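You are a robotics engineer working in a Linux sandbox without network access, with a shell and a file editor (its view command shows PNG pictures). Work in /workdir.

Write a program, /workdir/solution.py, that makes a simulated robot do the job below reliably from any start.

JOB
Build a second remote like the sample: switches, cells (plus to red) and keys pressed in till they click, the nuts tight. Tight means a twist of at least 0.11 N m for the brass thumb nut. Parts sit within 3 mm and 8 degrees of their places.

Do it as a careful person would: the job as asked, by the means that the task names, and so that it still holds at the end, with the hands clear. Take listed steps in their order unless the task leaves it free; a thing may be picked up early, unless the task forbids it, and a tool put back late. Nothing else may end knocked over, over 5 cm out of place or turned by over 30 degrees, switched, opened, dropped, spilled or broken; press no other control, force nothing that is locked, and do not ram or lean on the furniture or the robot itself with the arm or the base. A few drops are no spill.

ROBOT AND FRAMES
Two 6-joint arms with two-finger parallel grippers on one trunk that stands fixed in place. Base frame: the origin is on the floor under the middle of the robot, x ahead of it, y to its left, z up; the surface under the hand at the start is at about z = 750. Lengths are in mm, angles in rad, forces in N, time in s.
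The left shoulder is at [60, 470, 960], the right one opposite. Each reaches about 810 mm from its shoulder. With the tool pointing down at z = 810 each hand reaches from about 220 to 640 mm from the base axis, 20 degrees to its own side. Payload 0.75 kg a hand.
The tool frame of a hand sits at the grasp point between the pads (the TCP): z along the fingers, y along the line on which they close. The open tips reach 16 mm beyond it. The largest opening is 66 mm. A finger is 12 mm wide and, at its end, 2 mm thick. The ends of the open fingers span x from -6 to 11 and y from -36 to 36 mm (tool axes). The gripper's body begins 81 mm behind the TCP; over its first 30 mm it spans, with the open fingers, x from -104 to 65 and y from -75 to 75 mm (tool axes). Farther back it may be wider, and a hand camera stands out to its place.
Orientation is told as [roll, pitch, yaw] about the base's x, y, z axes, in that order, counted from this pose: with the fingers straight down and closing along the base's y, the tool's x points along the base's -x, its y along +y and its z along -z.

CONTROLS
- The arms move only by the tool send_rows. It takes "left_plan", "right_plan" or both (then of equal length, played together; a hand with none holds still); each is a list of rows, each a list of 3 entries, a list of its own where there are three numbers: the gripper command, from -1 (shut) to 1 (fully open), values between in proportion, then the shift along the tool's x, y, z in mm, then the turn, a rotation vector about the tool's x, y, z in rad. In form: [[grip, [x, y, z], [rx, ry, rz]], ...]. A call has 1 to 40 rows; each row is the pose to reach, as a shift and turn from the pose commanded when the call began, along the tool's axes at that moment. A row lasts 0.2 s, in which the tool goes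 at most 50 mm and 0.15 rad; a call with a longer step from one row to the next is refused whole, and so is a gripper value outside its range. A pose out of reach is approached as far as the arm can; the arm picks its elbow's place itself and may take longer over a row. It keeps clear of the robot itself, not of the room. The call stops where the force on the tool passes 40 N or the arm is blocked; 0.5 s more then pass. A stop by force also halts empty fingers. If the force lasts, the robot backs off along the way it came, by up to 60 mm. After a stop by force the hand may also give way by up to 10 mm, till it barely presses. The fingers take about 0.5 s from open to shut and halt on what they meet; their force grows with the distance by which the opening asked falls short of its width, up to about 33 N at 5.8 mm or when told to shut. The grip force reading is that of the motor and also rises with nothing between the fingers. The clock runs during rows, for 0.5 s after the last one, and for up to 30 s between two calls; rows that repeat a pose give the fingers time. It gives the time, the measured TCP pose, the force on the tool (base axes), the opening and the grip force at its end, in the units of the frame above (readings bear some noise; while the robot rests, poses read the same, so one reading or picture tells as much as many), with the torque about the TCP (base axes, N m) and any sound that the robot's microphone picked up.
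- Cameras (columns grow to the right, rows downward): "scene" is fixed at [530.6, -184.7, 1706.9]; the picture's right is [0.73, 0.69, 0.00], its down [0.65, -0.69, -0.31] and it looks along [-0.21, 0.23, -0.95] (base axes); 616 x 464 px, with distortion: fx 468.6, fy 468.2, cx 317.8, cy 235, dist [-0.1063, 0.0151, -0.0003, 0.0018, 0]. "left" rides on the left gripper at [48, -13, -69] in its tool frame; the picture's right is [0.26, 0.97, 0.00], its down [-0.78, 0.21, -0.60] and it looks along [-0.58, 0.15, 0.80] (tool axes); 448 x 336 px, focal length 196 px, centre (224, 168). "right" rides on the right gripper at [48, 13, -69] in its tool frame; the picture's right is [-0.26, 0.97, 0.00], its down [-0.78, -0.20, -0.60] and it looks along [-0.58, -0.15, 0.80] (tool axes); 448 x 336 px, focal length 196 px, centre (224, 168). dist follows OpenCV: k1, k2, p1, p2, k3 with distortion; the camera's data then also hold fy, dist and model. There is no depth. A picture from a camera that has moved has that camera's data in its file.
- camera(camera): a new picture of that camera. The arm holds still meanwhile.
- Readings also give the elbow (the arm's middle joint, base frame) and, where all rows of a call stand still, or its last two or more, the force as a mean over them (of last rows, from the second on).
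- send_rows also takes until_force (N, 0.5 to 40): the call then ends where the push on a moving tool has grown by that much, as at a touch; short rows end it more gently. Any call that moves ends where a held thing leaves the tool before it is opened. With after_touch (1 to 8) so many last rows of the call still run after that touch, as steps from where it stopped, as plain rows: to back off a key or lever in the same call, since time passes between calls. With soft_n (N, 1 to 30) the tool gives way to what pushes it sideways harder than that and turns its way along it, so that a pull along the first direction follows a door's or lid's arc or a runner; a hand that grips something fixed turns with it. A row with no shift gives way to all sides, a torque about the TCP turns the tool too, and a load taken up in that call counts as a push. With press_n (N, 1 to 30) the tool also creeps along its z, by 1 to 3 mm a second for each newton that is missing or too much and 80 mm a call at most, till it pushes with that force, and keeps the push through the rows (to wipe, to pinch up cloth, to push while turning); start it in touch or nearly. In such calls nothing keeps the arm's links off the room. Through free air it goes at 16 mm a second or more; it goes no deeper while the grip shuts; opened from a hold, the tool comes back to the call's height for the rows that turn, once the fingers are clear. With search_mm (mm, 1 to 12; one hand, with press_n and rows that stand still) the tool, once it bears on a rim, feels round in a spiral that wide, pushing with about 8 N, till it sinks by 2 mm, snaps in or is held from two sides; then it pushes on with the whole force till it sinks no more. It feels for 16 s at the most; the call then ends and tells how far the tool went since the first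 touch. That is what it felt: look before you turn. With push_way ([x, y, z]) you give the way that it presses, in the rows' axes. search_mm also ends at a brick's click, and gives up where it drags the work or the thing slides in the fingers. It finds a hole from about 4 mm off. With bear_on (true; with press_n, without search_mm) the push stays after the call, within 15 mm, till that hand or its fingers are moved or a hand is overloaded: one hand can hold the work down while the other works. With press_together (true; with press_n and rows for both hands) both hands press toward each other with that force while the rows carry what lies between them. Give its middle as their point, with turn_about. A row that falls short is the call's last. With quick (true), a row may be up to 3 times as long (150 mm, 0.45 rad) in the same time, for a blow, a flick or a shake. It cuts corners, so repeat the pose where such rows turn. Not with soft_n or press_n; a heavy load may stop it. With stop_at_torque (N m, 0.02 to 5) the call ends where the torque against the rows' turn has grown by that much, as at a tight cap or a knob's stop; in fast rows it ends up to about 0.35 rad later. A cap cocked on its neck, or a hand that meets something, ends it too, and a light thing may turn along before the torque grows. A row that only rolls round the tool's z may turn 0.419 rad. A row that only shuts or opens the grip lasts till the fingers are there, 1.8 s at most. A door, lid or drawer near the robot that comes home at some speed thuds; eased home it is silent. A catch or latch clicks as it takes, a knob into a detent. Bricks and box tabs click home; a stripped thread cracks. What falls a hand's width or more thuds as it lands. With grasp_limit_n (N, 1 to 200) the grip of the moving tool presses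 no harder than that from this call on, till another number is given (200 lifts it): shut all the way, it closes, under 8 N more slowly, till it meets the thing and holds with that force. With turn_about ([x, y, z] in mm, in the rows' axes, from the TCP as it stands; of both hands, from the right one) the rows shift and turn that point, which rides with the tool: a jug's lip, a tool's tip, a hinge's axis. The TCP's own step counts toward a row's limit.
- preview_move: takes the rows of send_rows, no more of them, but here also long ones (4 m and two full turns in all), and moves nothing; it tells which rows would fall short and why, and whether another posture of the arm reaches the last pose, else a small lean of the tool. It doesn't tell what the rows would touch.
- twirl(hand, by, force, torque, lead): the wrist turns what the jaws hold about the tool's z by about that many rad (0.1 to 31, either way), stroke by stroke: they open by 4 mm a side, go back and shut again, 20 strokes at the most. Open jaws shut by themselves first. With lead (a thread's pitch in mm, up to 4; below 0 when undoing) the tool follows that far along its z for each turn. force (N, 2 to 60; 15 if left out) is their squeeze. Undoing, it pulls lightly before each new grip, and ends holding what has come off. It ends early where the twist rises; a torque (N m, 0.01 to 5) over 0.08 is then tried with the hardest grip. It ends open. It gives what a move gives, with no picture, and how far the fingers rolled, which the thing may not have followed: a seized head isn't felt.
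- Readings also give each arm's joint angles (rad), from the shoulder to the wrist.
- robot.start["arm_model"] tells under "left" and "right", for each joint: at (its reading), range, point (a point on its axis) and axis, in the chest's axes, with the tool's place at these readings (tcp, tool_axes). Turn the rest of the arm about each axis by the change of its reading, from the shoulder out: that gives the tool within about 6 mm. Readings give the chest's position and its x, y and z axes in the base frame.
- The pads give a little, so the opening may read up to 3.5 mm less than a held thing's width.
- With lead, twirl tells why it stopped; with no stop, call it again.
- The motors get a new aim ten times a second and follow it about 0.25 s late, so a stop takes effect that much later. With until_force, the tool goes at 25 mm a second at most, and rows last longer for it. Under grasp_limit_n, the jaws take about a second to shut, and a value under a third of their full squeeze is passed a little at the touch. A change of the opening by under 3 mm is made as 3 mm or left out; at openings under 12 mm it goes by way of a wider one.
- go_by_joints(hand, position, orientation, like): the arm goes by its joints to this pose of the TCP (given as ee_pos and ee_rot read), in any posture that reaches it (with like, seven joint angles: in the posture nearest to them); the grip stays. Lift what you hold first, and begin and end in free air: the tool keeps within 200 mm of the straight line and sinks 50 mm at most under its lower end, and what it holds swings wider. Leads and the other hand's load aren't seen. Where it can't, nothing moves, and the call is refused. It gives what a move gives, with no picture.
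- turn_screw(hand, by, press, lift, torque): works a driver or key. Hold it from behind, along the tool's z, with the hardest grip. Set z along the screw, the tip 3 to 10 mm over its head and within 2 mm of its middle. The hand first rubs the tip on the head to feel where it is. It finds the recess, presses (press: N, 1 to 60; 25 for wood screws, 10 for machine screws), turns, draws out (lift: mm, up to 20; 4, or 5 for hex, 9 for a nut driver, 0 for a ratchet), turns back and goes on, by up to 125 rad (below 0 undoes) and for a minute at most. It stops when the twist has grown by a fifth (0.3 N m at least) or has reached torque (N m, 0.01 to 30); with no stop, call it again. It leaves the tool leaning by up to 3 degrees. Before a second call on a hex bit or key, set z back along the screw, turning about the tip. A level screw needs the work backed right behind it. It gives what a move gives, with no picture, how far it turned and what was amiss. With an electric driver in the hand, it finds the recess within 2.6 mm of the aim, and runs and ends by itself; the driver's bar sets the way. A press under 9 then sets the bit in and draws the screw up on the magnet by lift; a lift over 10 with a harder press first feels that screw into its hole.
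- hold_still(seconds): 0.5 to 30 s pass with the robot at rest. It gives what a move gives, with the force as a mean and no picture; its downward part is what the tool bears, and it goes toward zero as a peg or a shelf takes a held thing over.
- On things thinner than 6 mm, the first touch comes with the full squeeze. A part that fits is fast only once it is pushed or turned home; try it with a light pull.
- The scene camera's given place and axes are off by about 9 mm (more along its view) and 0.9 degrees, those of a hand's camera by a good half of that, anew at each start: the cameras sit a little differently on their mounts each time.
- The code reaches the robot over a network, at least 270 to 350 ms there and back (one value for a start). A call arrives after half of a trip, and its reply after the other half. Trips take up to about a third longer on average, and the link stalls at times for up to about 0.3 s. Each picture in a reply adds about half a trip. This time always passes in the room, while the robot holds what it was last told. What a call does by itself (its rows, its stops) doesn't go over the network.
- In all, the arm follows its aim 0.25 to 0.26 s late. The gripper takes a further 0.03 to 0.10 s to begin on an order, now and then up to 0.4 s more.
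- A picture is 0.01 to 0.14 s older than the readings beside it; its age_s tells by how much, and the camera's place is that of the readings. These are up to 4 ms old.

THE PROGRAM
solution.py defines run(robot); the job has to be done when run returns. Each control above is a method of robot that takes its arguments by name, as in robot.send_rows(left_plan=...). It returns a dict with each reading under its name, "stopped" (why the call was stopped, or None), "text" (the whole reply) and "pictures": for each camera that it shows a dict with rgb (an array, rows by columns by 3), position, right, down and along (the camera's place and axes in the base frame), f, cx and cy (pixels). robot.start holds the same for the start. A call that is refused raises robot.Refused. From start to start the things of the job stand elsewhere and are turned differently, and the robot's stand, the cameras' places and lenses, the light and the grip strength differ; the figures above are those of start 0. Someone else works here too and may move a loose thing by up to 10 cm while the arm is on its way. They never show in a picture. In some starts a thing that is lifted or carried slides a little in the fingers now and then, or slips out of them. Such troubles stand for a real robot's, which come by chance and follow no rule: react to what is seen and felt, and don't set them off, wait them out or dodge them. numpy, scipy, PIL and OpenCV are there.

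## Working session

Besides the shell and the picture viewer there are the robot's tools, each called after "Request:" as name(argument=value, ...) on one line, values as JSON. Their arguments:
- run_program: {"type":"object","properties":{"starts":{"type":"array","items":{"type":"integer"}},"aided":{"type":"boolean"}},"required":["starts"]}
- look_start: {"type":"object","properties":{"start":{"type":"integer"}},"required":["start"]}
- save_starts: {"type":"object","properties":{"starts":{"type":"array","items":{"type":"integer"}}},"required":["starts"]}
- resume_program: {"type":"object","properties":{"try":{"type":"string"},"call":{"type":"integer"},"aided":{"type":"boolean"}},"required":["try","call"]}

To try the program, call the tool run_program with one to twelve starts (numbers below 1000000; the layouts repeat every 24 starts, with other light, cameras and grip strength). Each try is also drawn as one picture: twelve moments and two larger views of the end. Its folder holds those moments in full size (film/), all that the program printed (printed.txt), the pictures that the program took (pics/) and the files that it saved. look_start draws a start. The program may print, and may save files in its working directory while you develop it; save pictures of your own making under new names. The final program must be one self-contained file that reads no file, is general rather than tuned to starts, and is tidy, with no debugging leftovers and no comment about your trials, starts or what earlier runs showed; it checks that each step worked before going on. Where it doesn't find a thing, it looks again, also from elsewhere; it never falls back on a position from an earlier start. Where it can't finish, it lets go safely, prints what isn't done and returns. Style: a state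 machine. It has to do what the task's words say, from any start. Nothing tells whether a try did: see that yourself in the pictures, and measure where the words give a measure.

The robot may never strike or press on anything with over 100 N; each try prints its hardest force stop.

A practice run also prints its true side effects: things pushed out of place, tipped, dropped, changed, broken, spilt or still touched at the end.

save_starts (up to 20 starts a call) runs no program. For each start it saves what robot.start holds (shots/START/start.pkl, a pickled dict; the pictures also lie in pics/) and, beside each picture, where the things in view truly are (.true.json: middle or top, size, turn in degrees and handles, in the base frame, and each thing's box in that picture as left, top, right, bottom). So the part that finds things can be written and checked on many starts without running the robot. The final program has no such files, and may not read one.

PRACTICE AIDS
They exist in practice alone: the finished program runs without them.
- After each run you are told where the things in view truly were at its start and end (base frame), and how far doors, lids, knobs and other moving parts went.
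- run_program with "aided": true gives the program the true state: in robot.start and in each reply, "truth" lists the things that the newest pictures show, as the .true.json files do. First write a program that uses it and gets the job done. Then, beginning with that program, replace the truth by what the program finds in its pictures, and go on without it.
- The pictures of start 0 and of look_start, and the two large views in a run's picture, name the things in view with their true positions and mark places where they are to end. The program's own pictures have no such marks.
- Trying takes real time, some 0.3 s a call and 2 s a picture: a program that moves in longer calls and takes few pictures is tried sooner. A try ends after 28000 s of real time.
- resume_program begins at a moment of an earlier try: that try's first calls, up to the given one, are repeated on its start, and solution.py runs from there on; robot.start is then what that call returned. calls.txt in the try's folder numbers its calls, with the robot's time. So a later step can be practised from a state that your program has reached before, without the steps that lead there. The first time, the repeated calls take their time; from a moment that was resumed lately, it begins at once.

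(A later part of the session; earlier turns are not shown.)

```bash
cd /workdir; cat src/40_board.py src/50_parts.py
```

```text
# ---------------------------------------------------------------------------- the board and the case

BOARD = np.array([105.5, 420.])                 # half the board's width and length
SHEET = np.array([104.2, 418.7])                # the same for the light sheet on it
TABLE = -9.                                     # the table's top
GRID_X = -83.8 + 19.72 * np.arange(10)
GRID_Y = np.array([-397.9, -378.3, -358.8, -338.7, -319.1, -298.5, -278.7, -259.1, -238.9, -219.4, -199.6,
                   -179.0, -159.4, -139.3, -119.8, -100.1, -79.4, -59.7, -40.0, -20.1, -.4, 20.3, 40.0, 59.5,
                   79.6, 99.3, 119.8, 139.8, 159.4, 179.4, 198.9, 218.6, 239.5, 259.2, 278.9, 298.6, 318.3,
                   339.3, 358.9, 378.3, 398.2])


def with_normals(*groups):
    return (np.vstack([points for points, _ in groups]),
            np.vstack([np.tile(normal, (len(points), 1)) for points, normal in groups]))


GRID_POINTS, GRID_NORMALS = with_normals((box(GRID_X, np.arange(-395, 400, 10), [0]), X),
                                         (box(np.arange(-90, 100, 10), GRID_Y, [0]), Y))
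RIM_POINTS, RIM_NORMALS = with_normals(
    *[(box([side * SHEET[0]], np.linspace(-416, 416, 140), [0]), side * X) for side in (-1, 1)],
    *[(box(np.linspace(-102, 102, 52), [side * SHEET[1]], [0]), side * Y) for side in (-1, 1)])

# The case, in its own frame: the cell holders lie on its -x side, with their red ends toward -y.
CASE_BASE = box((-55, 55), (-91.9, 91.9), (3.4, 8))
CASE_LABELS = [(box((-45, -33), (y - 2, y + 2), [23.3]), colour)
               for y, colour in [(62.6, "blue"), (5.25, "red"), (-5.25, "blue"), (-62.6, "red")]]
CASE_WALLS = [box((x - 1.85, x + 1.85), (y - 23, y + 23), (12.8, 15.4)) for x in (-48, -30) for y in (-34, 34)]
CASE_SIDE = box((-12, 44), (-86, 86), (28, 47))     # the room taken by the plate, the keys and the nuts
HOLDER_X, HOLDER_Y = -39., (34., -34.)
PLATE_X, POST_Y = 16., (77., -77.)
SOCKET_X, SOCKET_Y = (32.75, -.75), (51., 17., -17., -51.)
CASE_FLOOR, SOCKET_RIM, POST_TOP, STUD_TOP = 9.5, 15.4, 28.5, 44.5


def locate_board(picture):
    """The board's middle and turn in the base frame, from the scene camera."""
    view = View(picture, picture_pose(picture))
    red, green, blue = np.moveaxis(view.rgb + 10, -1, 0)
    pale = np.clip(blue / np.percentile(blue, 97), 0, 1) * np.clip(blue / red, 0, 1) ** 2
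    cell, height, best = 4., 750 - TABLE, (-np.inf, None)
    across, along = np.meshgrid(np.arange(-450, 450, cell), np.arange(-900, 900, cell), indexing="ij")
    inner = np.ones(np.int32(BOARD * 2 / cell), np.float32)
    pattern = np.pad(np.pad(.15 * inner[4:-4, 4:-4], 4, constant_values=1), 4, constant_values=-1.3)
    for turn in np.radians(np.arange(-20, 21)):
        board = frame([400, 120, height], spin(turn * Z))
        pixels = view.project(carry(board, np.stack([across, along, 0 * along], -1)))
        level = (view.sample(pale, pixels) - .45) * view.shows(pixels)
        _, score, _, (column, row) = cv2.minMaxLoc(cv2.filter2D(np.clip(level, -.2, .2), -1, pattern))
        if score > best[0]:
            middle = carry(board, [[across[row, column], along[row, column], 0]])[0]
            best = score, np.r_[middle, turn]
    if best[0] < 250:
        raise Setback("the scene camera does not show the board")
    return best[1]


def balance(view):
    """Takes the board's colour in this picture for white."""
    pixels = view.project(GRID_POINTS)
    colours = view.sample(view.rgb, pixels[view.shows(pixels)])
    colours = colours[(colours[:, 2] > .8 * colours[:, :2].max(1)) & (colours[:, 2] > 70)]
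    if len(colours) > 20:
        view.white = np.median(colours[colours[:, 2] >= np.percentile(colours[:, 2], 40)], 0)
        view.layers.clear()
    return len(colours) > 20


def board_marks(view, pivot, doubt):
    """Rows of slopes, offset and weight for the grid lines and the rim that a picture shows."""
    rows = []
    for points, outward, is_grid in ((GRID_POINTS, GRID_NORMALS, True), (RIM_POINTS, RIM_NORMALS, False)):
        seen = view.shows(view.project(points)) & ((points - view.position) @ view.pose[:3, 2] > 30)
        points, outward = points[seen], outward[seen]
        pixels, normals, scale = view.normals(points, np.cross(outward, Z), outward)
        slopes = -view.slopes(points, normals, pivot)
        reach = np.clip(3 * np.sqrt((slopes @ doubt * slopes).sum(1)), 2, 60)
        use = (scale > .45) & (reach < 9 * scale) if is_grid else scale > .25
        if not use.any():
            continue
        points, pixels, normals, slopes, reach = (a[use] for a in (points, pixels, normals, slopes, reach))
        length = 3 * np.linalg.norm(view.project(points + np.cross(outward[use], Z)) - pixels, axis=1)
        at = view.profiles("shade" if is_grid else "light", pixels, normals, int(reach.max() + 1), length)
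        if is_grid:
            dip = (at(-5) + at(5)) / 2 - at(0)
            response = dip / .02 * (np.abs(at(-5) - at(5)) < .05) * (at(0) > -.7) * (dip < .15)
        else:
            tint = view.profiles("yellow", pixels, normals, int(reach.max() + 1), length)(-7)
            response = (at(-2) - at(2)) / .35 * (at(-7) > .75) * (at(7) < .65 * at(-7)) * (np.abs(tint) < .12)
        offsets, heights = view.peaks(response, pixels, normals, reach)
        rows.append(np.c_[slopes, offsets, np.minimum(heights, 1.5) * (.5 if is_grid else .25)][heights > .3])
    return np.vstack(rows + [np.zeros((0, 8))])


def case_marks(view, case, pivot, reach):
    """The same for the case's outline, labels and holder walls, with the slopes for its own step."""
    rows = []
    pieces = [(CASE_BASE, "pale green", 3.)] + [(*label, 1.5) for label in CASE_LABELS]
    for corners, layer, spacing in pieces + [(wall, "not green", 4.) for wall in CASE_WALLS]:
        corners = carry(case, corners)
        if ((corners - view.position) @ view.pose[:3, 2]).min() < 15:
            continue
        points, normals = view.outline(corners, spacing)
        pixels = view.project(points)
        use = view.shows(pixels) & (np.linalg.norm(points - view.position, axis=1) < 320)
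        points, pixels, normals = points[use], pixels[use], normals[use]
        at = view.profiles(layer, pixels, normals, reach)
        offsets, heights = view.peaks(at(-2) - at(2), pixels, normals, reach)
        rows.append(np.c_[-view.slopes(points, normals, pivot), view.slopes(points, normals, case[:3, 3])[:, [0, 1, 5]],
                          offsets, .5 * np.minimum(heights, .6)][heights > .2])
    return np.vstack(rows + [np.zeros((0, 11))])


def place_camera(view, mount, tool, doubt, case, first):
    """Fits the tool's pose, and the case's place with it, to a picture.

    Returns the step from the expected tool pose and that of the case (x, y, turn) as one
    vector, its covariance, and how many marks agree on the board and on the case.
    """
    prior = np.zeros((9, 9))
    prior[:6, :6], prior[6:, 6:] = doubt, np.diag([1., 1., .01]) ** 2
    total, covariance, agreeing = np.r_[first, 0, 0, 0], prior, (0, 0)
    for _ in range(8):
        pose = stepped(tool, total[:6])
        view.pose = pose @ mount
        rows = np.insert(board_marks(view, pose[:3, 3], covariance[:6, :6]), [6] * 3, 0, 1)
        if case is not None:
            reach = int(np.clip(3 * np.sqrt(np.diag(covariance)[[0, 1, 6, 7]].sum()), 2, 14))
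            rows = np.vstack([rows, case_marks(view, level_stepped(case, total[6:]), pose[:3, 3], reach)])
        if len(rows) < 12:
            break
        widest = max(1.5 * np.percentile(np.abs(rows[:, 9]), 85), 1.)
        step, fitted = robust_solve(rows[:, :9], rows[:, 9], rows[:, 10], prior, -total,
                                    np.geomspace(widest, max(.4, widest / 8), 6))
        total = total + step
        fits, on_case = np.abs(rows[:, 9] - rows[:, :9] @ step) < .6, rows[:, 6:9].any(1)
        agreeing = (fits & ~on_case).sum(), (fits & on_case).sum()
        settled = np.abs(rows[:, :9] @ step).max() < .4
        covariance = 4 * fitted + (0 if settled else .12) * covariance
        if settled:
            break
    view.pose = stepped(tool, total[:6]) @ mount
    return total, np.linalg.inv(np.linalg.inv(covariance) + np.linalg.inv(prior)), agreeing


def level_stepped(pose, step):
    return stepped(pose, np.r_[step[:2], 0, 0, 0, step[2]])


# ---------------------------------------------------------------------------- the parts' shapes

SIGHTS = unit(box(*[np.arange(-7, 8)] * 3) + 1e-6)


class Shape:
    """A part made of prisms, in its own frame: x runs along it and z is up once it is fitted.

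    It keeps points on its edges, each with the edge's direction and the normals of the two faces
    that meet there. Marks are (place, normal, layer); rests are the axes that may point up.
    """

    def __init__(self, name, prisms, rests, marks=(), spacing=4.):
        self.name, self.marks = name, marks
        self.pieces, edges = [], []
        for index, (profile, axis, low, high) in enumerate(prisms):
            normal, sides = np.eye(3)[axis], np.delete(np.eye(3), axis, 0)
            ring = np.array(profile, float) @ sides
            runs = np.roll(ring, -1, 0) - ring
            faces = unit(np.cross(runs, np.cross(*sides)))
            self.pieces.append(np.vstack([ring + low * normal, ring + high * normal]))
            for corner, run, face, last_face in zip(ring, runs, faces, np.roll(faces, 1, 0)):
                for start, span, normals in [(corner + low * normal, run, (face, -normal)),
                                             (corner + high * normal, run, (face, normal)),
                                             (corner + low * normal, (high - low) * normal, (face, last_face))]:
                    count = max(1, round(np.linalg.norm(span) / spacing))
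                    edges += [np.r_[start + span * (k + .5) / count, unit(np.cross(*normals)), *normals, index]
                              for k in range(count)]
        edges = np.array(edges, np.float32)
        self.points, self.tangents, self.front, self.back = np.split(edges[:, :12], 4, 1)
        self.piece_of = edges[:, 12]
        self.corners = np.vstack(self.pieces)
        self.radius = np.linalg.norm(self.corners, axis=1).max()
        self.girth = 4 * self.radius / spacing     # about how many points lie on the outline
        self.rests = np.array([Rotation.align_vectors([Z], [up])[0].as_matrix() for up in rests])
        self.bare = np.ones((len(SIGHTS), len(edges)), bool)     # for each line of sight: not backed by another piece
        for index, corners in enumerate(self.pieces if len(prisms) > 1 else []):
            planes = ConvexHull(corners).equations
            heights, slants = self.points @ planes[:, :3].T + planes[:, 3] - .2, (SIGHTS @ planes[:, :3].T)[:, None] + 1e-9
            enter = np.where(slants < 0, -heights / slants, -np.inf).max(-1)
            leave = np.where(slants > 0, -heights / slants, np.inf).min(-1)
            self.bare &= (enter > leave) | (self.piece_of == index)


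def oblong(x, y):
    return [(-x, -y), (x, -y), (x, y), (-x, y)]


def circle(radius):
    return drum(radius, 0, 0, 16)[:16, :2]


SWITCH = Shape("switch", [(oblong(14, 5), 2, -8, 8)], [Z, Y, X, -Z],
               [(np.array([x, 5. * side, 5]), side * Y, "rivet") for x in (-10.5, 10.5) for side in (-1, 1)]
               + [(np.array([0, 0, 9.2]), Z, "button")])
KEY = Shape("key", [([(-25, -3.5), (25, -3.5), (25, 8.4), (21, 8.5), (0, 5), (-21, 8.5), (-25, 8.4)], 1, -8, 8),
                    (oblong(21.3, 5.3), 2, -8.5, -3.5)], [Z, Y, -Z], spacing=5.)
NUT = Shape("nut", [(circle(10.1), 2, -2, 7), (circle(6.1), 2, -7, -2)], [Z, Y, -Z], spacing=5.)
CELL = Shape("cell", [(circle(7.1), 0, -24.7, 24.7)], [Z], spacing=8.)
PLATE = Shape("plate", [(oblong(86, 28), 2, -2.5, 2.5)], [Z], spacing=8.)
STICK_TOP = 9.                                  # the plate lies on two sticks
KEY_LAYERS = {"blue": "blue", "red": "red", "green": "green", "black": "dark"}


def terrain(points):
    """The height of the board or the table under these points."""
    return np.where((np.abs(points[..., :2]) < BOARD - 1).all(-1), 0., TABLE)


def dropped(shape, poses, ground=terrain):
    """The poses, lowered or raised till the shape touches the ground."""
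    points = carry(poses, np.vstack([shape.corners, shape.points]))
    return shifted(poses, (ground(points) - points[..., 2]).max(-1)[..., None] * Z)


# ---------------------------------------------------------------------------- matching shapes to pictures

def facing(shape, view, poses):
    """Which edge points are on the outline (+-1, by the face in view), and how clearly on a crease."""
    eye = ((view.position - poses[:, :3, 3])[:, None] @ poses[:, :3, :3])[:, 0].astype(np.float32)
    front = eye @ shape.front.T - (shape.points * shape.front).sum(1)
    back = eye @ shape.back.T - (shape.points * shape.back).sum(1)
    crease = np.clip(4 * np.minimum(front, back) / np.linalg.norm(eye, axis=1, keepdims=True) - .5, 0, 1)
    bare = shape.bare[np.rint(7 * eye / np.abs(eye).max(1, keepdims=True) + 7).astype(int) @ [225, 15, 1]]
    return ((front > 0).astype(np.float32) - (back > 0)) * bare, crease * bare


def marks_seen(shape, view, poses):
    """For each mark: its places at these poses, whether the camera can see it there, its layer."""
    for place, normal, layer in shape.marks:
        points = carry(poses, [place])[:, 0]
        towards = (unit(view.position - points) * (poses[:, :3, :3] @ normal)).sum(1)
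        yield points, towards > (.15 if layer == "rivet" else -.25), layer


def likeness(shape, layer, view, poses, blur=.8):
    """How well a picture shows the shape at each pose: about 0 for not at all, about 1 for well."""
    local = (inverse(view.pose) @ poses).astype(np.float32)
    x, y, depth = np.moveaxis(local[:, :3, :3] @ shape.points.T + local[:, :3, 3:], 1, 0)
    run_x, run_y, run_depth = np.moveaxis(local[:, :3, :3] @ shape.tangents.T, 1, 0)
    x, y = x / np.maximum(depth, 1), y / np.maximum(depth, 1)
    run_x, run_y = run_x - x * run_depth, run_y - y * run_depth
    length = np.hypot(run_x, run_y) + 1e-6
    pixels = np.stack([x, y], -1) * np.float32(view.focal) + np.float32(view.centre)
    gradient = view.sample(view.gradient(layer, blur), pixels, cv2.BORDER_CONSTANT)
    across = (gradient[..., 0] * run_y - gradient[..., 1] * run_x) / length
    along = np.abs(gradient[..., 0] * run_x + gradient[..., 1] * run_y) / length
    outline, crease = facing(shape, view, poses)
    step = across * outline
    weight = np.minimum(length, 1) * np.abs(outline)
    total = weight.sum(1)
    if layer == "dark":
        step = np.maximum(step, np.abs(across) * np.where(outline == 0, 1, .3))
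        weight += .6 * np.minimum(length, 1) * crease
    step = np.maximum(step - .7 * along, 0)
    score = 1.3 * (weight * step / (step + .2)).sum(1) / (.7 * total + .3 * shape.girth)
    for points, seen, mark in marks_seen(shape, view, poses):
        pixels = view.project(points)
        strength = np.clip(view.sample(view.layer(mark), pixels), 0, 1) * view.shows(pixels)
        score += seen * (strength - .15) * (.2 if mark == "rivet" else .3)
    return score


def edge_marks(shape, layer, view, pose, reach):
    """Rows of slopes, offset and weight for what a picture shows of the shape near a pose."""
    outline, crease = (flags[0] for flags in facing(shape, view, pose[None]))
    points, tangents = carry(pose, shape.points), shape.tangents @ pose[:3, :3].T
    pixels = view.project(points)
    runs = view.project(points + tangents) - pixels
    crease = (crease > .5) & (layer == "dark")
    use = ((outline != 0) | crease) & view.shows(pixels)
    if layer == "dark":
        use &= view.sample(view.rim(5), pixels) == 0
    normals = (unit(runs)[:, ::-1] * [-1, 1] * np.where(outline == 0, 1, outline)[:, None])[use]
    points, pixels, crease = points[use], pixels[use], crease[use, None]
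    at = view.profiles(layer, pixels, normals, reach)
    step = at(-2) - at(2)
    if layer == "dark":
        step = np.maximum(step * ~crease, np.abs(step) * np.where(crease, .7, .3))
    offsets, heights = view.peaks(step, pixels, normals, reach)
    rows = [np.c_[view.slopes(points, normals, pose[:3, 3]), offsets, heights / (heights + .3)][heights > .04]]
    for point, seen, mark in marks_seen(shape, view, pose[None]):
        if seen[0]:
            points, normals = np.repeat(point, 2, 0), np.eye(2)
            pixels = view.project(points)
            offsets, heights = view.peaks(view.profiles(mark, pixels, normals, reach)(0), pixels, normals, reach)
            weights = np.minimum(heights, 1) * (4 if mark == "rivet" else 1)
            rows.append(np.c_[view.slopes(points, normals, pose[:3, 3]), offsets, weights][heights > .15])
    return np.vstack(rows)


def polish(shape, layer, views, pose, doubt, reaches=(3, 2, 2)):
    """Fits a pose to the edges in the pictures, within its doubt."""
    first = pose
    for reach in reaches:
        rows = np.vstack([edge_marks(shape, layer, view, pose, reach) for view in views])
        step, _ = robust_solve(rows[:, :6], rows[:, 6], .5 * rows[:, 7], doubt, step_between(pose, first),
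                               np.geomspace(reach, max(.6, reach / 4), 4))
        pose = stepped(pose, step)
    return pose


def level_doubt(shift, turn):
    return spread([shift, shift, .1], [.002, .002, turn])


def laid_flat(shape, pose):
    """The nearest pose in which the shape lies flat on the board, the table or the plate's sticks."""
    up = pose[2, :3]
    if shape in (NUT, CELL):
        axis = Z if shape is NUT else X
        rest = np.sign(up @ axis) * axis if abs(up @ axis) > .7 else unit(up - (up @ axis) * axis)
    else:
        rest = np.round(up / np.abs(up).max() * .5001)
    for _ in range(3):
        pose = frame(pose[:3, 3], spin(np.cross(pose[:3, :3] @ rest, Z)) @ pose[:3, :3])
    foot = carry(pose, shape.corners)[:, 2].min()
    level = STICK_TOP if shape is PLATE and foot > STICK_TOP / 2 else terrain(pose[:3, 3])
    return shifted(pose, (level - foot) * Z)


def at_rim(shape, place, margin):
    """Whether the shape could lean on the board's rim from near this place."""
    return abs((np.abs(place[:2]) - BOARD).max()) < shape.radius + margin and shape is not PLATE


def settle_pose(shape, layer, views, pose, anywhere=False):
    """Polishes a pose as lying flat and, where it could lean, freely. Gives the better one and its likeness."""
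    fits = []
    if anywhere or at_rim(shape, pose[:3, 3], 0):
        pose = polish(shape, layer, views, pose, spread(2, .12))
        sunk = abs(dropped(shape, pose)[2, 3] - pose[2, 3]) > 2.5 and not anywhere
        fits.append((pose, mean_likeness(shape, layer, views, pose[None])[0] - .06 - .1 * sunk))
    pose = polish(shape, layer, views, laid_flat(shape, pose), level_doubt(2, .1))
    return max(fits + [(pose, mean_likeness(shape, layer, views, pose[None])[0])], key=lambda fit: fit[1])


def mean_likeness(shape, layer, views, poses, blur=.8):
    return np.mean([likeness(shape, layer, view, poses, blur) for view in views], 0)


def match(shape, layer, views, place, span=9., ground=terrain):
    """The best pose of a shape that lies within a span of a place, and its likeness."""
    chance, anywhere = np.random.default_rng(0), ground is not terrain
    turns = spin(np.arange(0, 2 * np.pi, min(.3, 5 / shape.radius))[:, None] * Z)
    spots = np.r_[place[:2], 0] + box(*[np.arange(-span, span + 1, max(3, span / 4))] * 2, [0])
    groups = [dropped(shape, frame(spots[:, None], turns @ rest).reshape(-1, 4, 4), ground) for rest in shape.rests]
    if shape is PLATE:
        groups.append(shifted(groups[0], STICK_TOP * Z))
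    if anywhere or at_rim(shape, place, span):
        count = 4000
        spots = np.r_[place[:2], 0] + chance.uniform(-span, span, (count, 3))
        groups.append(dropped(shape, frame(spots, Rotation.random(count, chance).as_matrix()), ground))
    seeds = []
    for poses in groups:
        scores = mean_likeness(shape, layer, views[:4], poses, 1.6)
        for _ in range(3 if poses is not groups[-1] else 12):
            seeds.append(poses[np.argmax(scores)])
            alike = (poses[:, :3, :3] * seeds[-1][:3, :3]).sum((1, 2)) > 2.6
            scores[alike & (np.linalg.norm(poses[:, :3, 3] - seeds[-1][:3, 3], axis=1) < 5)] = -1
    poses = np.array(seeds)
    for size, blur in ((1.6, 1.6), (1.1, 1.6), (.8, .8), (.5, .8)):
        steps = chance.normal(0, size, (len(poses), 50, 6)) * (np.arange(50) > 0)[:, None]
        tries = frame(poses[:, None, :3, 3] + steps[..., :3],
                      spin(steps[..., 3:] * 1.4 / shape.radius) @ poses[:, None, :3, :3])
        scores = mean_likeness(shape, layer, views, tries.reshape(-1, 4, 4), blur).reshape(len(poses), -1)
        poses = tries[np.arange(len(poses)), scores.argmax(1)]
    fits = [settle_pose(shape, layer, views, pose, anywhere) for pose in poses[np.argsort(-scores.max(1))[:4]]]
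    best = max(fits, key=lambda fit: fit[1])[0]
    rolls = [best @ frame(axes=spin(X * np.pi / 2 * k)) for k in (1, 2, 3)] if shape in (SWITCH, KEY, NUT) else []
    fits += [settle_pose(shape, layer, views, pose, anywhere) for pose in rolls]
    return max(fits, key=lambda fit: fit[1])


def views_of(views, place, radius, most=6):
    """The nearest pictures that show all round a place, from spots that differ."""
    ring = place + drum(radius, 0, 0, 8)[:8]
    chosen = []
    for view in sorted(views, key=lambda view: np.linalg.norm(view.position - place)):
        way = view.position - place
        if (np.linalg.norm(way) < 330 and way[2] > .5 * np.linalg.norm(way) and len(chosen) < most
                and view.shows(view.project(ring)).mean() > .7
                and all(np.linalg.norm(view.position - other.position) > 15 for other in chosen)):
            chosen.append(view)
    return chosen
```

```bash
cd /workdir; cat src/60_hand.py src/70_plan.py src/75_bench.py
```

```text
# ---------------------------------------------------------------------------- room to move

HAND_BODY = np.vstack([box(np.linspace(-104, 65, 9), np.linspace(-75, 75, 8), [-81]), box((36, 60), (-20, 0, 20), [-62]),
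                       box((-25, 0, 28), (-55, -30, 30, 55), [-48])])
FINGER_POINTS = np.array([(-1.2 - .35 * back + share * (12 + .53 * back), side * (.1 * back + outer * (2.2 + .31 * back)),
                           16 - back) for side in (-1, 1) for back in (0, 4, 9, 16, 26, 38, 52)
                          for share in (0, .33, .67, 1) for outer in (0, 1)])
FINGER_SPREAD = np.repeat([-Y / 2, Y / 2], len(FINGER_POINTS) // 2, 0)
CLUTTER = 35.                                   # the height allowed for whatever lies well off the board
# The robot keeps these balls of the hand (middle, radius) off its stand and off the arm's foot.
HAND_BALLS = np.array([(-99, 0, -114, 41), (2, 41, -84, 55), (2, -41, -84, 55), (64, 0, -79, 24), (2, 36, -44, 51),
                       (2, -36, -44, 51), (2, 36, 2, 33), (2, -36, 2, 33), (0, 0, -165, 60)], float)
STAND_EDGE, STAND_TOP, FOOT_RADIUS = 166., 830., 84.


class Relief:
    """The height of the table and of all that stands on it, in cells of 1 mm."""
    CORNER = np.array([-330, -640])

    def __init__(self, pieces):
        cells = np.moveaxis(np.indices(-2 * self.CORNER), 0, -1) + self.CORNER
        self.height = terrain(cells).astype(np.float32)
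        self.height[(cells[..., 0] > BOARD[0] + 55) | (np.abs(cells[..., 1]) > BOARD[1] + 55)] = CLUTTER
        self.height[cells[..., 0] < -BOARD[0] - 55] = TABLE
        for corners in sorted(pieces, key=lambda corners: corners[:, 2].max()):
            hull = cv2.convexHull(np.int32(8 * (corners[:, :2] - self.CORNER))[:, ::-1].copy())
            piece = cv2.fillConvexPoly(np.zeros(self.height.shape, np.uint8), hull, 1, shift=3) > 0
            self.height[piece] = np.maximum(self.height[piece], corners[:, 2].max())
        self.widened = {}

    def gaps(self, points, margin):
        """How high the points are over everything within a margin of them."""
        if margin not in self.widened:
            disc = cv2.getStructuringElement(cv2.MORPH_ELLIPSE, (2 * margin + 1, 2 * margin + 1))
            self.widened[margin] = cv2.dilate(self.height, disc)
        cells = np.clip(np.rint(points[..., :2]).astype(int) - self.CORNER, 0, -2 * self.CORNER - 1)
        return points[..., 2] - self.widened[margin][cells[..., 0], cells[..., 1]]

    def room(self, tools, opening, margin=1):
        """By how much the hand could sink from these poses before it is too near to something."""
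        fingers = FINGER_POINTS + np.multiply.outer(opening, FINGER_SPREAD)
        return np.minimum(self.gaps(carry(tools, fingers), margin).min(-1) - 1,
                          self.gaps(carry(tools, HAND_BODY), 11 + margin).min(-1) - 7)


# ---------------------------------------------------------------------------- a hand with its camera

def tool_axes(yaw, lean):
    """Pointing down, with the camera's side raised by the lean and the whole turned by the yaw."""
    return spin(np.multiply.outer(yaw, Z)) @ spin(np.multiply.outer(lean, Y)) @ POINT_DOWN


class Hand(Arm):
    """An arm that knows from its camera's pictures where it is on the board."""
    LEVEL_VIEW = .64                            # the lean at which the camera looks straight down

    def __init__(self, robot, name, board):
        super().__init__(robot, name)
        self.calibration = Calibration(self.side, board, [15, 25, 3, .025])
        self.read_mount = inverse(chain(self.side, self.joints)[2]) @ picture_pose(robot.start["pictures"][name])
        self.load = np.zeros((0, 3))            # the corners of the part that it holds, in the tool frame

    def leeway(self, tools):
        """How much nearer the hand may come to the robot's stand and to its own arm's foot."""
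        x, y, z = np.moveaxis(carry(self.calibration.board @ tools, HAND_BALLS[:, :3]), -1, 0)
        stand = np.hypot(np.maximum(x - STAND_EDGE, 0), np.maximum(z - STAND_TOP, 0))
        foot = np.hypot(x - shoulder(self.side)[0], y - shoulder(self.side)[1]) - FOOT_RADIUS
        return (np.minimum(stand, foot) - HAND_BALLS[:, 3]).min(-1)

    def strain(self, tools):
        """A cost for coming near the joints' limits or the robot; infinite if out of reach."""
        joints = self.calibration.rough_joints(tools)
        spare = np.minimum(np.minimum(joints - JOINT_LOW, JOINT_HIGH - joints).min(-1), self.leeway(tools) / 60)
        return np.where(spare > 0, np.maximum(.8 - 4 * spare, 0) + .02 * np.abs(joints[..., 5]), np.inf)

    def reaches(self, tools):
        return np.isfinite(self.strain(tools))

    def travel(self, goal, relief, grip=None, headroom=18.):
        """Goes to a pose by turning the joints evenly, rising over what is in the way."""
        start = self.tool
        tools = np.array([self.calibration.tool(joints)
                          for joints in np.linspace(self.joints, self.calibration.joints(goal), 40)])
        room = relief.room(tools, max(self.grip, grip or 0), 10)
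        if len(self.load):
            room = np.minimum(room, relief.gaps(carry(tools, self.load), 10).min(-1))
        level = (tools[:, 2, 3] + headroom - room)[room < headroom].max(initial=-np.inf)
        tools[:, 2, 3] = np.maximum(tools[:, 2, 3], level)
        tools[1:-1, :3, 3] += np.outer(np.maximum(10 - self.leeway(tools[1:-1]), 0), [1.3, 0, .7])
        steps = np.array([step_between(*pair) for pair in zip(tools, tools[1:])])
        progress = np.cumsum(np.maximum(np.linalg.norm(steps[:, :3], axis=1) / 40,
                                        np.linalg.norm(steps[:, 3:], axis=1) / .12))
        path = [self.calibration.joints(tool) for tool in tools[1:][np.diff(np.ceil(progress), append=1e9) > 0]]
        if level > start[2, 3] + 2:
            rise = self.line(start, tools[0], 25)
            path = rise + rise[-1:] + path
        if level > goal[2, 3] + 2:
            path += path[-1:] + self.line(tools[-1], goal, 20)
        self.follow(path, grip)

    def snap(self):
        picture = self.robot.camera(camera=self.name)["pictures"][self.name]
        self.joints = joints_at(self.side, picture_pose(picture) @ inverse(self.read_mount))
        return picture, self.joints, self.grip if not len(self.load) else self.opening

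    def blinkered(self, picture, pose, opening):
        """A view in which what the fingers hide is marked."""
        view = View(picture, self.mount)
        for piece, side in itertools.product(FINGER, (-1, 1)):
            view.cover(on_finger(piece, side, opening))
        view.pose = pose
        return view

    def place(self, shot, case=None, firsts=(np.zeros(6),)):
        """Turns a picture into a view with a true pose, and learns from it about the arm and the case."""
        picture, joints, opening = shot
        tool, doubt = self.calibration.expect(joints)
        view = self.blinkered(picture, tool @ self.mount, opening)
        free = view.free.copy()
        if len(self.load):
            view.cover(carry(tool, self.load), 6)
        balance(view)
        step, covariance, agreeing = max((place_camera(view, self.mount, tool, doubt, case, first) for first in firsts),
                                         key=lambda fit: sum(fit[2]))
        view.board_marks, view.case_marks = agreeing
        if sum(agreeing) >= 40:
            self.calibration.learn(step[:6], covariance[:6, :6])
        if view.case_marks >= 25:
            case[:] = level_stepped(case, step[6:])
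        view.pose, view.free, view.step = self.calibration.tool(joints) @ self.mount, free, step
        balance(view)
        return view

    def look(self, case=None):
        return self.place(self.snap(), case)

    def camera_at(self, places, axes):
        """The tool poses that put the camera at these places."""
        return frame(places - axes @ self.mount[:3, 3], axes)

    def effort(self, tools):
        """A measure of how far the joints have to turn to these poses; infinite if out of reach."""
        turns = np.abs(self.calibration.rough_joints(tools) - self.joints) * [2, 2, 2, 1, 1, .6]
        return np.where(self.reaches(tools), turns.max(-1), np.inf)

    def sees(self, tools, points):
        """For each tool pose, which of the points the camera shows clear of the open fingers."""
        view = self.blinkered(self.robot.start["pictures"][self.name], np.eye(4), WIDEST)
        view.free = cv2.erode(view.free, np.ones((25, 25)), borderValue=0)
        return view.shows(view.project(carry(inverse(tools @ self.mount), points)))

    def vantage(self, place, relief, taken=(), distance=125.):
        """A pose that shows a place from near by and from another side than the views taken; None if none."""
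        axes = tool_axes(*box(np.arange(-3, 3.1, .25), (-.75, -.5, -.25, 0, .25), [0]).T[:2])
        ways = axes @ self.mount[:3, :3] @ unit(np.array([0, -.42, 1]))
        tools = self.camera_at(place - distance * ways, axes)
        tools = shifted(tools, np.maximum(12 - relief.room(tools, WIDEST, 10), 0)[:, None] * -ways / -ways[:, 2:])
        apart = [np.linalg.norm(ways - unit(place - view.position), axis=1) for view in taken]
        cost = (.4 * self.effort(tools) - 3 * np.min([np.full(len(ways), .7)] + apart, 0)
                + np.linalg.norm((tools @ self.mount)[:, :3, 3] - place, axis=1) / 50 + 4 * np.maximum(ways[:, 2] + .75, 0))
        return tools[cost.argmin()] if np.isfinite(cost.min()) else None

    def calibrate(self, relief):
        """Finds the camera's place on the hand and the hand's place over its own end of the board."""
        shots = []
        for along, opening in ((345, 66), (290, 50), (220, 36), (160, 66), (110, 24)):
            leans = np.tile(self.LEVEL_VIEW - np.arange(4) * .1, 2)
            yaws = np.repeat([0, np.pi], 4) - .21 * self.side
            tools = self.camera_at(np.c_[-50 * np.cos(yaws), np.full(8, along * self.side), np.full(8, 205)],
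                                   tool_axes(yaws, leans))
            effort = self.effort(tools) - 20 * leans
            if np.isfinite(effort.min()):
                self.travel(tools[effort.argmin()], relief, opening, 40)
                shots.append(self.snap())
        self.mount = fit_mount(self.mount, [(View(picture, self.mount), opening) for picture, _, opening in shots])
        firsts = np.pad(box(np.arange(-50, 51, 20), np.arange(-50, 51, 20), [0]), ((0, 0), (0, 3)))
        return [self.place(shots[0], None, firsts)] + [self.place(shot) for shot in shots[1:]]

    def park(self, relief):
        """Draws back to its own side, out of the other arm's way."""
        joints = np.array([0, -.1, 1.55, 0, 1.7, 0])
        self.travel(self.calibration.tool(joints), relief, headroom=40)


def survey_plan(hands, spots, wanted, height, chance):
    """For each hand, tool poses from which every spot is seen that many times."""
    low, high = spots.min(0) - 20, spots.max(0) + 20
    places = np.c_[chance.uniform(low[:2], high[:2], (2500, 2)), np.full(2500, height)]
    axes = tool_axes(chance.uniform(-np.pi, np.pi, 2500), chance.uniform(-.1, .6, 2500))
    options = [(hand, tools[hand.reaches(tools)]) for hand in hands for tools in [hand.camera_at(places, axes)]]
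    owners = np.concatenate([[hand.name] * len(tools) for hand, tools in options])
    tools = np.concatenate([tools for _, tools in options])
    cameras = np.concatenate([(tools @ hand.mount)[:, :3, 3] for hand, tools in options])
    seen = np.concatenate([hand.sees(tools, spots) for hand, tools in options])
    seen &= np.linalg.norm(cameras[:, None] - spots, axis=-1) < 1.28 * height
    need, chosen = np.full(len(spots), float(wanted)), []
    while (gain := seen @ np.maximum(need, 0) ** 2).max() > .012 * len(spots):
        chosen.append(gain.argmax())
        need -= seen[chosen[-1]]
        seen[np.linalg.norm(cameras - cameras[chosen[-1]], axis=1) < 30] = False
    return {hand: tools[chosen][owners[chosen] == hand.name] for hand in hands}


# ---------------------------------------------------------------------------- planning grips

class Grips:
    """The ways to hold a shape: tool poses in its frame, in families that go round a closing axis.

    Each way is (closing axis, width, middle of the faces, their half sizes, cost). The likes are
    the turns that leave the shape looking the same.
    """
    ANGLES = np.arange(72) * np.pi / 36
    DEPTHS = ((.2, 0.), (-.15, .15), (-.45, .6))     # the tips' place beyond the faces' middle, and its cost

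    def __init__(self, axis, order, ways):
        self.likes = frame(axes=spin(np.outer(np.arange(order) * 2 * np.pi / order, axis)))
        tools, widths, costs = [], [], []
        for (closing, width, middle, half, cost), (depth, extra) in itertools.product(ways, self.DEPTHS):
            first = np.roll(np.abs(closing), 1)
            along = np.outer(np.cos(self.ANGLES), first) + np.outer(np.sin(self.ANGLES), np.cross(closing, first))
            axes = np.stack([np.cross(closing, along), np.tile(closing, (72, 1)), along], -1)
            tips = middle + depth * along / np.abs(along / half).max(1, keepdims=True)
            tools.append(frame(tips - axes @ TIP, axes))
            widths += [width] * 72
            costs += [cost + extra] * 72
        self.tools, self.widths, self.costs = np.concatenate(tools), np.array(widths, float), np.array(costs)

    def rate(self, hands, relief, poses, play, margin, lean_cost):
        """For each hand, pose and grip: its cost, and the like in which it is cheapest."""
        turned = poses[:, None] @ self.likes
        down = -turned[:, :, 2, :3] @ self.tools[:, :3, 2].T
        level = np.abs(turned[:, :, 2, :3] @ self.tools[:, :3, 1].T)
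        pose, like, grip = np.nonzero((down > .62) & (level < .75))
        costs = np.full((len(hands),) + down.shape, np.inf, np.float32)
        for first in range(0, len(pose), 4000):
            index = pose[first:first + 4000], like[first:first + 4000], grip[first:first + 4000]
            tools = turned[index[:2]] @ self.tools[index[2]]
            room = relief.room(tools, np.minimum(self.widths[index[2]] + play, WIDEST), margin)
            cost = np.where(room > 0, lean_cost * (1 - down[index]) + level[index], np.inf)
            for number, hand in enumerate(hands):
                costs[(number,) + index] = cost + hand.strain(tools)
        return costs.min(2), costs.argmin(2)


GRIPS = {
    SWITCH: Grips(Z, 2, [(Y, 10, (0, 0, 0), (14, 5, 8), 0.), (X, 28, (0, 0, 0), (14, 5, 8), .25)]
                  + [(side * Z, 16, (9.5, 0, 0), (3, 5, 8), 2.5) for side in (-1, 1)]),
    KEY: Grips(Z, 2, [(Y, 16, (0, 0, 1), (25, 8, 4.5), 0.), (X, 50, (0, 0, 2.5), (25, 8, 6), .25)]
               + [(side * Z, 15, (0, 0, -1.2), (5, 5, 8), 1.5) for side in (-1, 1)]),
    NUT: Grips(Z, 24, [(Y, 20, (0, 0, 2.5), (6, 10, 4.5), 0.)]),
    CELL: Grips(X, 12, [(Y, 14, (0, 0, 0), (25, 7, 7), 0.)]),
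    PLATE: Grips(Z, 2, [(Y, 56, (0, 0, -1.5), (6, 28, 5), 0.)]),
}
WIDE_PLAY, TIGHT_PLAY = 9., 4.5                 # how much wider than a part the fingers open


def rest_poses(shape, relief):
    """Poses at free spots of the board in which a part may be put down, to be taken anew."""
    spots = box(np.arange(-80, 81, 10), np.arange(-390, 391, 10), [0])
    free = [relief.gaps(spots, int(shape.radius) + margin) > -.5 for margin in (6, 14, 24)]
    liking = np.where(free[0], np.sum(free, 0) - np.abs(spots[:, :2]) @ [.002, .001], 0)
    chosen = []
    while liking.max() > 0 and len(chosen) < 12:
        chosen.append(spots[liking.argmax()])
        liking[np.linalg.norm(spots - chosen[-1], axis=1) < 55] = 0
    turns = spin(np.arange(16)[:, None] * np.pi / 8 * Z)
    axes = turns[:1 if shape is NUT else 16 if shape is CELL else 8]
    if shape in (SWITCH, KEY):
        axes = np.concatenate([axes, turns @ shape.rests[1]])
    if shape is NUT:
        axes = np.concatenate([axes, turns @ shape.rests[1]])
    return dropped(shape, frame(np.reshape(chosen, (-1, 1, 3)), axes).reshape(-1, 4, 4))


class Plan:
    """The next move of a part: which hand takes it how, and in which pose it lets go of it."""

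    def __init__(self, cost, hand, grip, width, play, goal, final):
        self.cost, self.hand, self.grip, self.width, self.play = cost, hand, grip, width, play
        self.goal, self.final = goal, final


def plan_move(shape, pose, seat, hands, relief, thorough=True):
    """The first move of the cheapest way to bring a part to its seat; None if there is no way."""
    grips = GRIPS[shape]
    wide, wide_like = grips.rate(hands, relief, pose[None], WIDE_PLAY, 2, 2.)
    tight, tight_like = grips.rate(hands, relief, pose[None], TIGHT_PLAY, 1, 2.)
    taking = np.minimum(wide, tight + .8)[:, 0] + grips.costs
    seating, seat_like = (values[:, 0] for values in grips.rate(hands, relief, seat[None], TIGHT_PLAY, 0, 12.))
    onward, staging = seating, None
    if thorough and (taking + seating).min() > 1.6 and len(rests := rest_poses(shape, relief)):
        resting, rest_like = grips.rate(hands, relief, rests, WIDE_PLAY, 3, 2.)
        families = resting.reshape(len(hands), len(rests), -1, 72)
        drops = np.arange(-4, 5) if shape in (SWITCH, KEY, NUT) else np.zeros(1, int)
        putting = np.array([np.roll(families, -drop, -1).reshape(resting.shape) + .04 * drop ** 2 for drop in drops])
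        for _ in range(3):
            worth = (resting + grips.costs + onward[:, None]).min((0, 2))
            staging = putting.min(0) + worth[:, None] + 1.2
            onward = np.minimum(seating, staging.min(1))
    total = taking + onward
    if not np.isfinite(total.min()):
        return None
    hand, grip = np.unravel_index(total.argmin(), total.shape)
    is_wide = wide[hand, 0, grip] <= tight[hand, 0, grip] + .8
    held = grips.likes[(wide_like if is_wide else tight_like)[hand, 0, grip]] @ grips.tools[grip]
    final = onward[hand, grip] == seating[hand, grip]
    if final:
        goal = seat @ grips.likes[seat_like[hand, grip]] @ grips.tools[grip]
    else:
        rest = staging[hand, :, grip].argmin()
        near = grip - grip % 72 + (grip + drops[putting[:, hand, rest, grip].argmin()]) % 72
        goal = rests[rest] @ grips.likes[rest_like[hand, rest, near]] @ grips.tools[near]
    return Plan(total.min(), hands[hand], held, grips.widths[grip], WIDE_PLAY if is_wide else TIGHT_PLAY,
                goal @ inverse(held), final)


# ---------------------------------------------------------------------------- what stands on the bench

def place_at(x, y, z, turn=0.):
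    return frame([x, y, z], spin(turn * Z))


SWITCH_SEATS = [place_at(x, y, CASE_FLOOR + 8) for y in SOCKET_Y for x in SOCKET_X]
CELL_SEATS = [place_at(HOLDER_X, y, CASE_FLOOR + 7, -np.pi / 2) for y in HOLDER_Y]
PLATE_SEAT = place_at(PLATE_X, 0, POST_TOP + 2.5, np.pi / 2)
KEY_SEATS = [place_at(PLATE_X, y, POST_TOP + 8.5) for y in SOCKET_Y]
NUT_SEATS = [place_at(PLATE_X, y, POST_TOP + 12) for y in POST_Y]
CASE_PIECES = ([box((-55, 55), (-92, 92), [CASE_FLOOR])] + CASE_WALLS
               + [box((x - 16, x + 16), (y - 7, y + 7), [SOCKET_RIM]) for x in SOCKET_X for y in SOCKET_Y]
               + [corners * [1.8, 1, 1] - [.8 * HOLDER_X, 0, 0] for corners, _ in CASE_LABELS]
               + [drum(radius, 0, top) + [PLATE_X, y, 0] for y in POST_Y for radius, top in ((6, POST_TOP), (2.5, STUD_TOP))])
SAMPLE_PIECES = [box((-57, 57), (-94, 94), [26]), box((-14, 46), (-90, 90), [50])]


class Part:
    def __init__(self, shape, layer, pose):
        self.shape, self.layer, self.pose = shape, layer, pose
        self.seat = None                        # its pose in the case, once it is put there

    @property
    def place(self):
        return self.pose[:3, 3]
```

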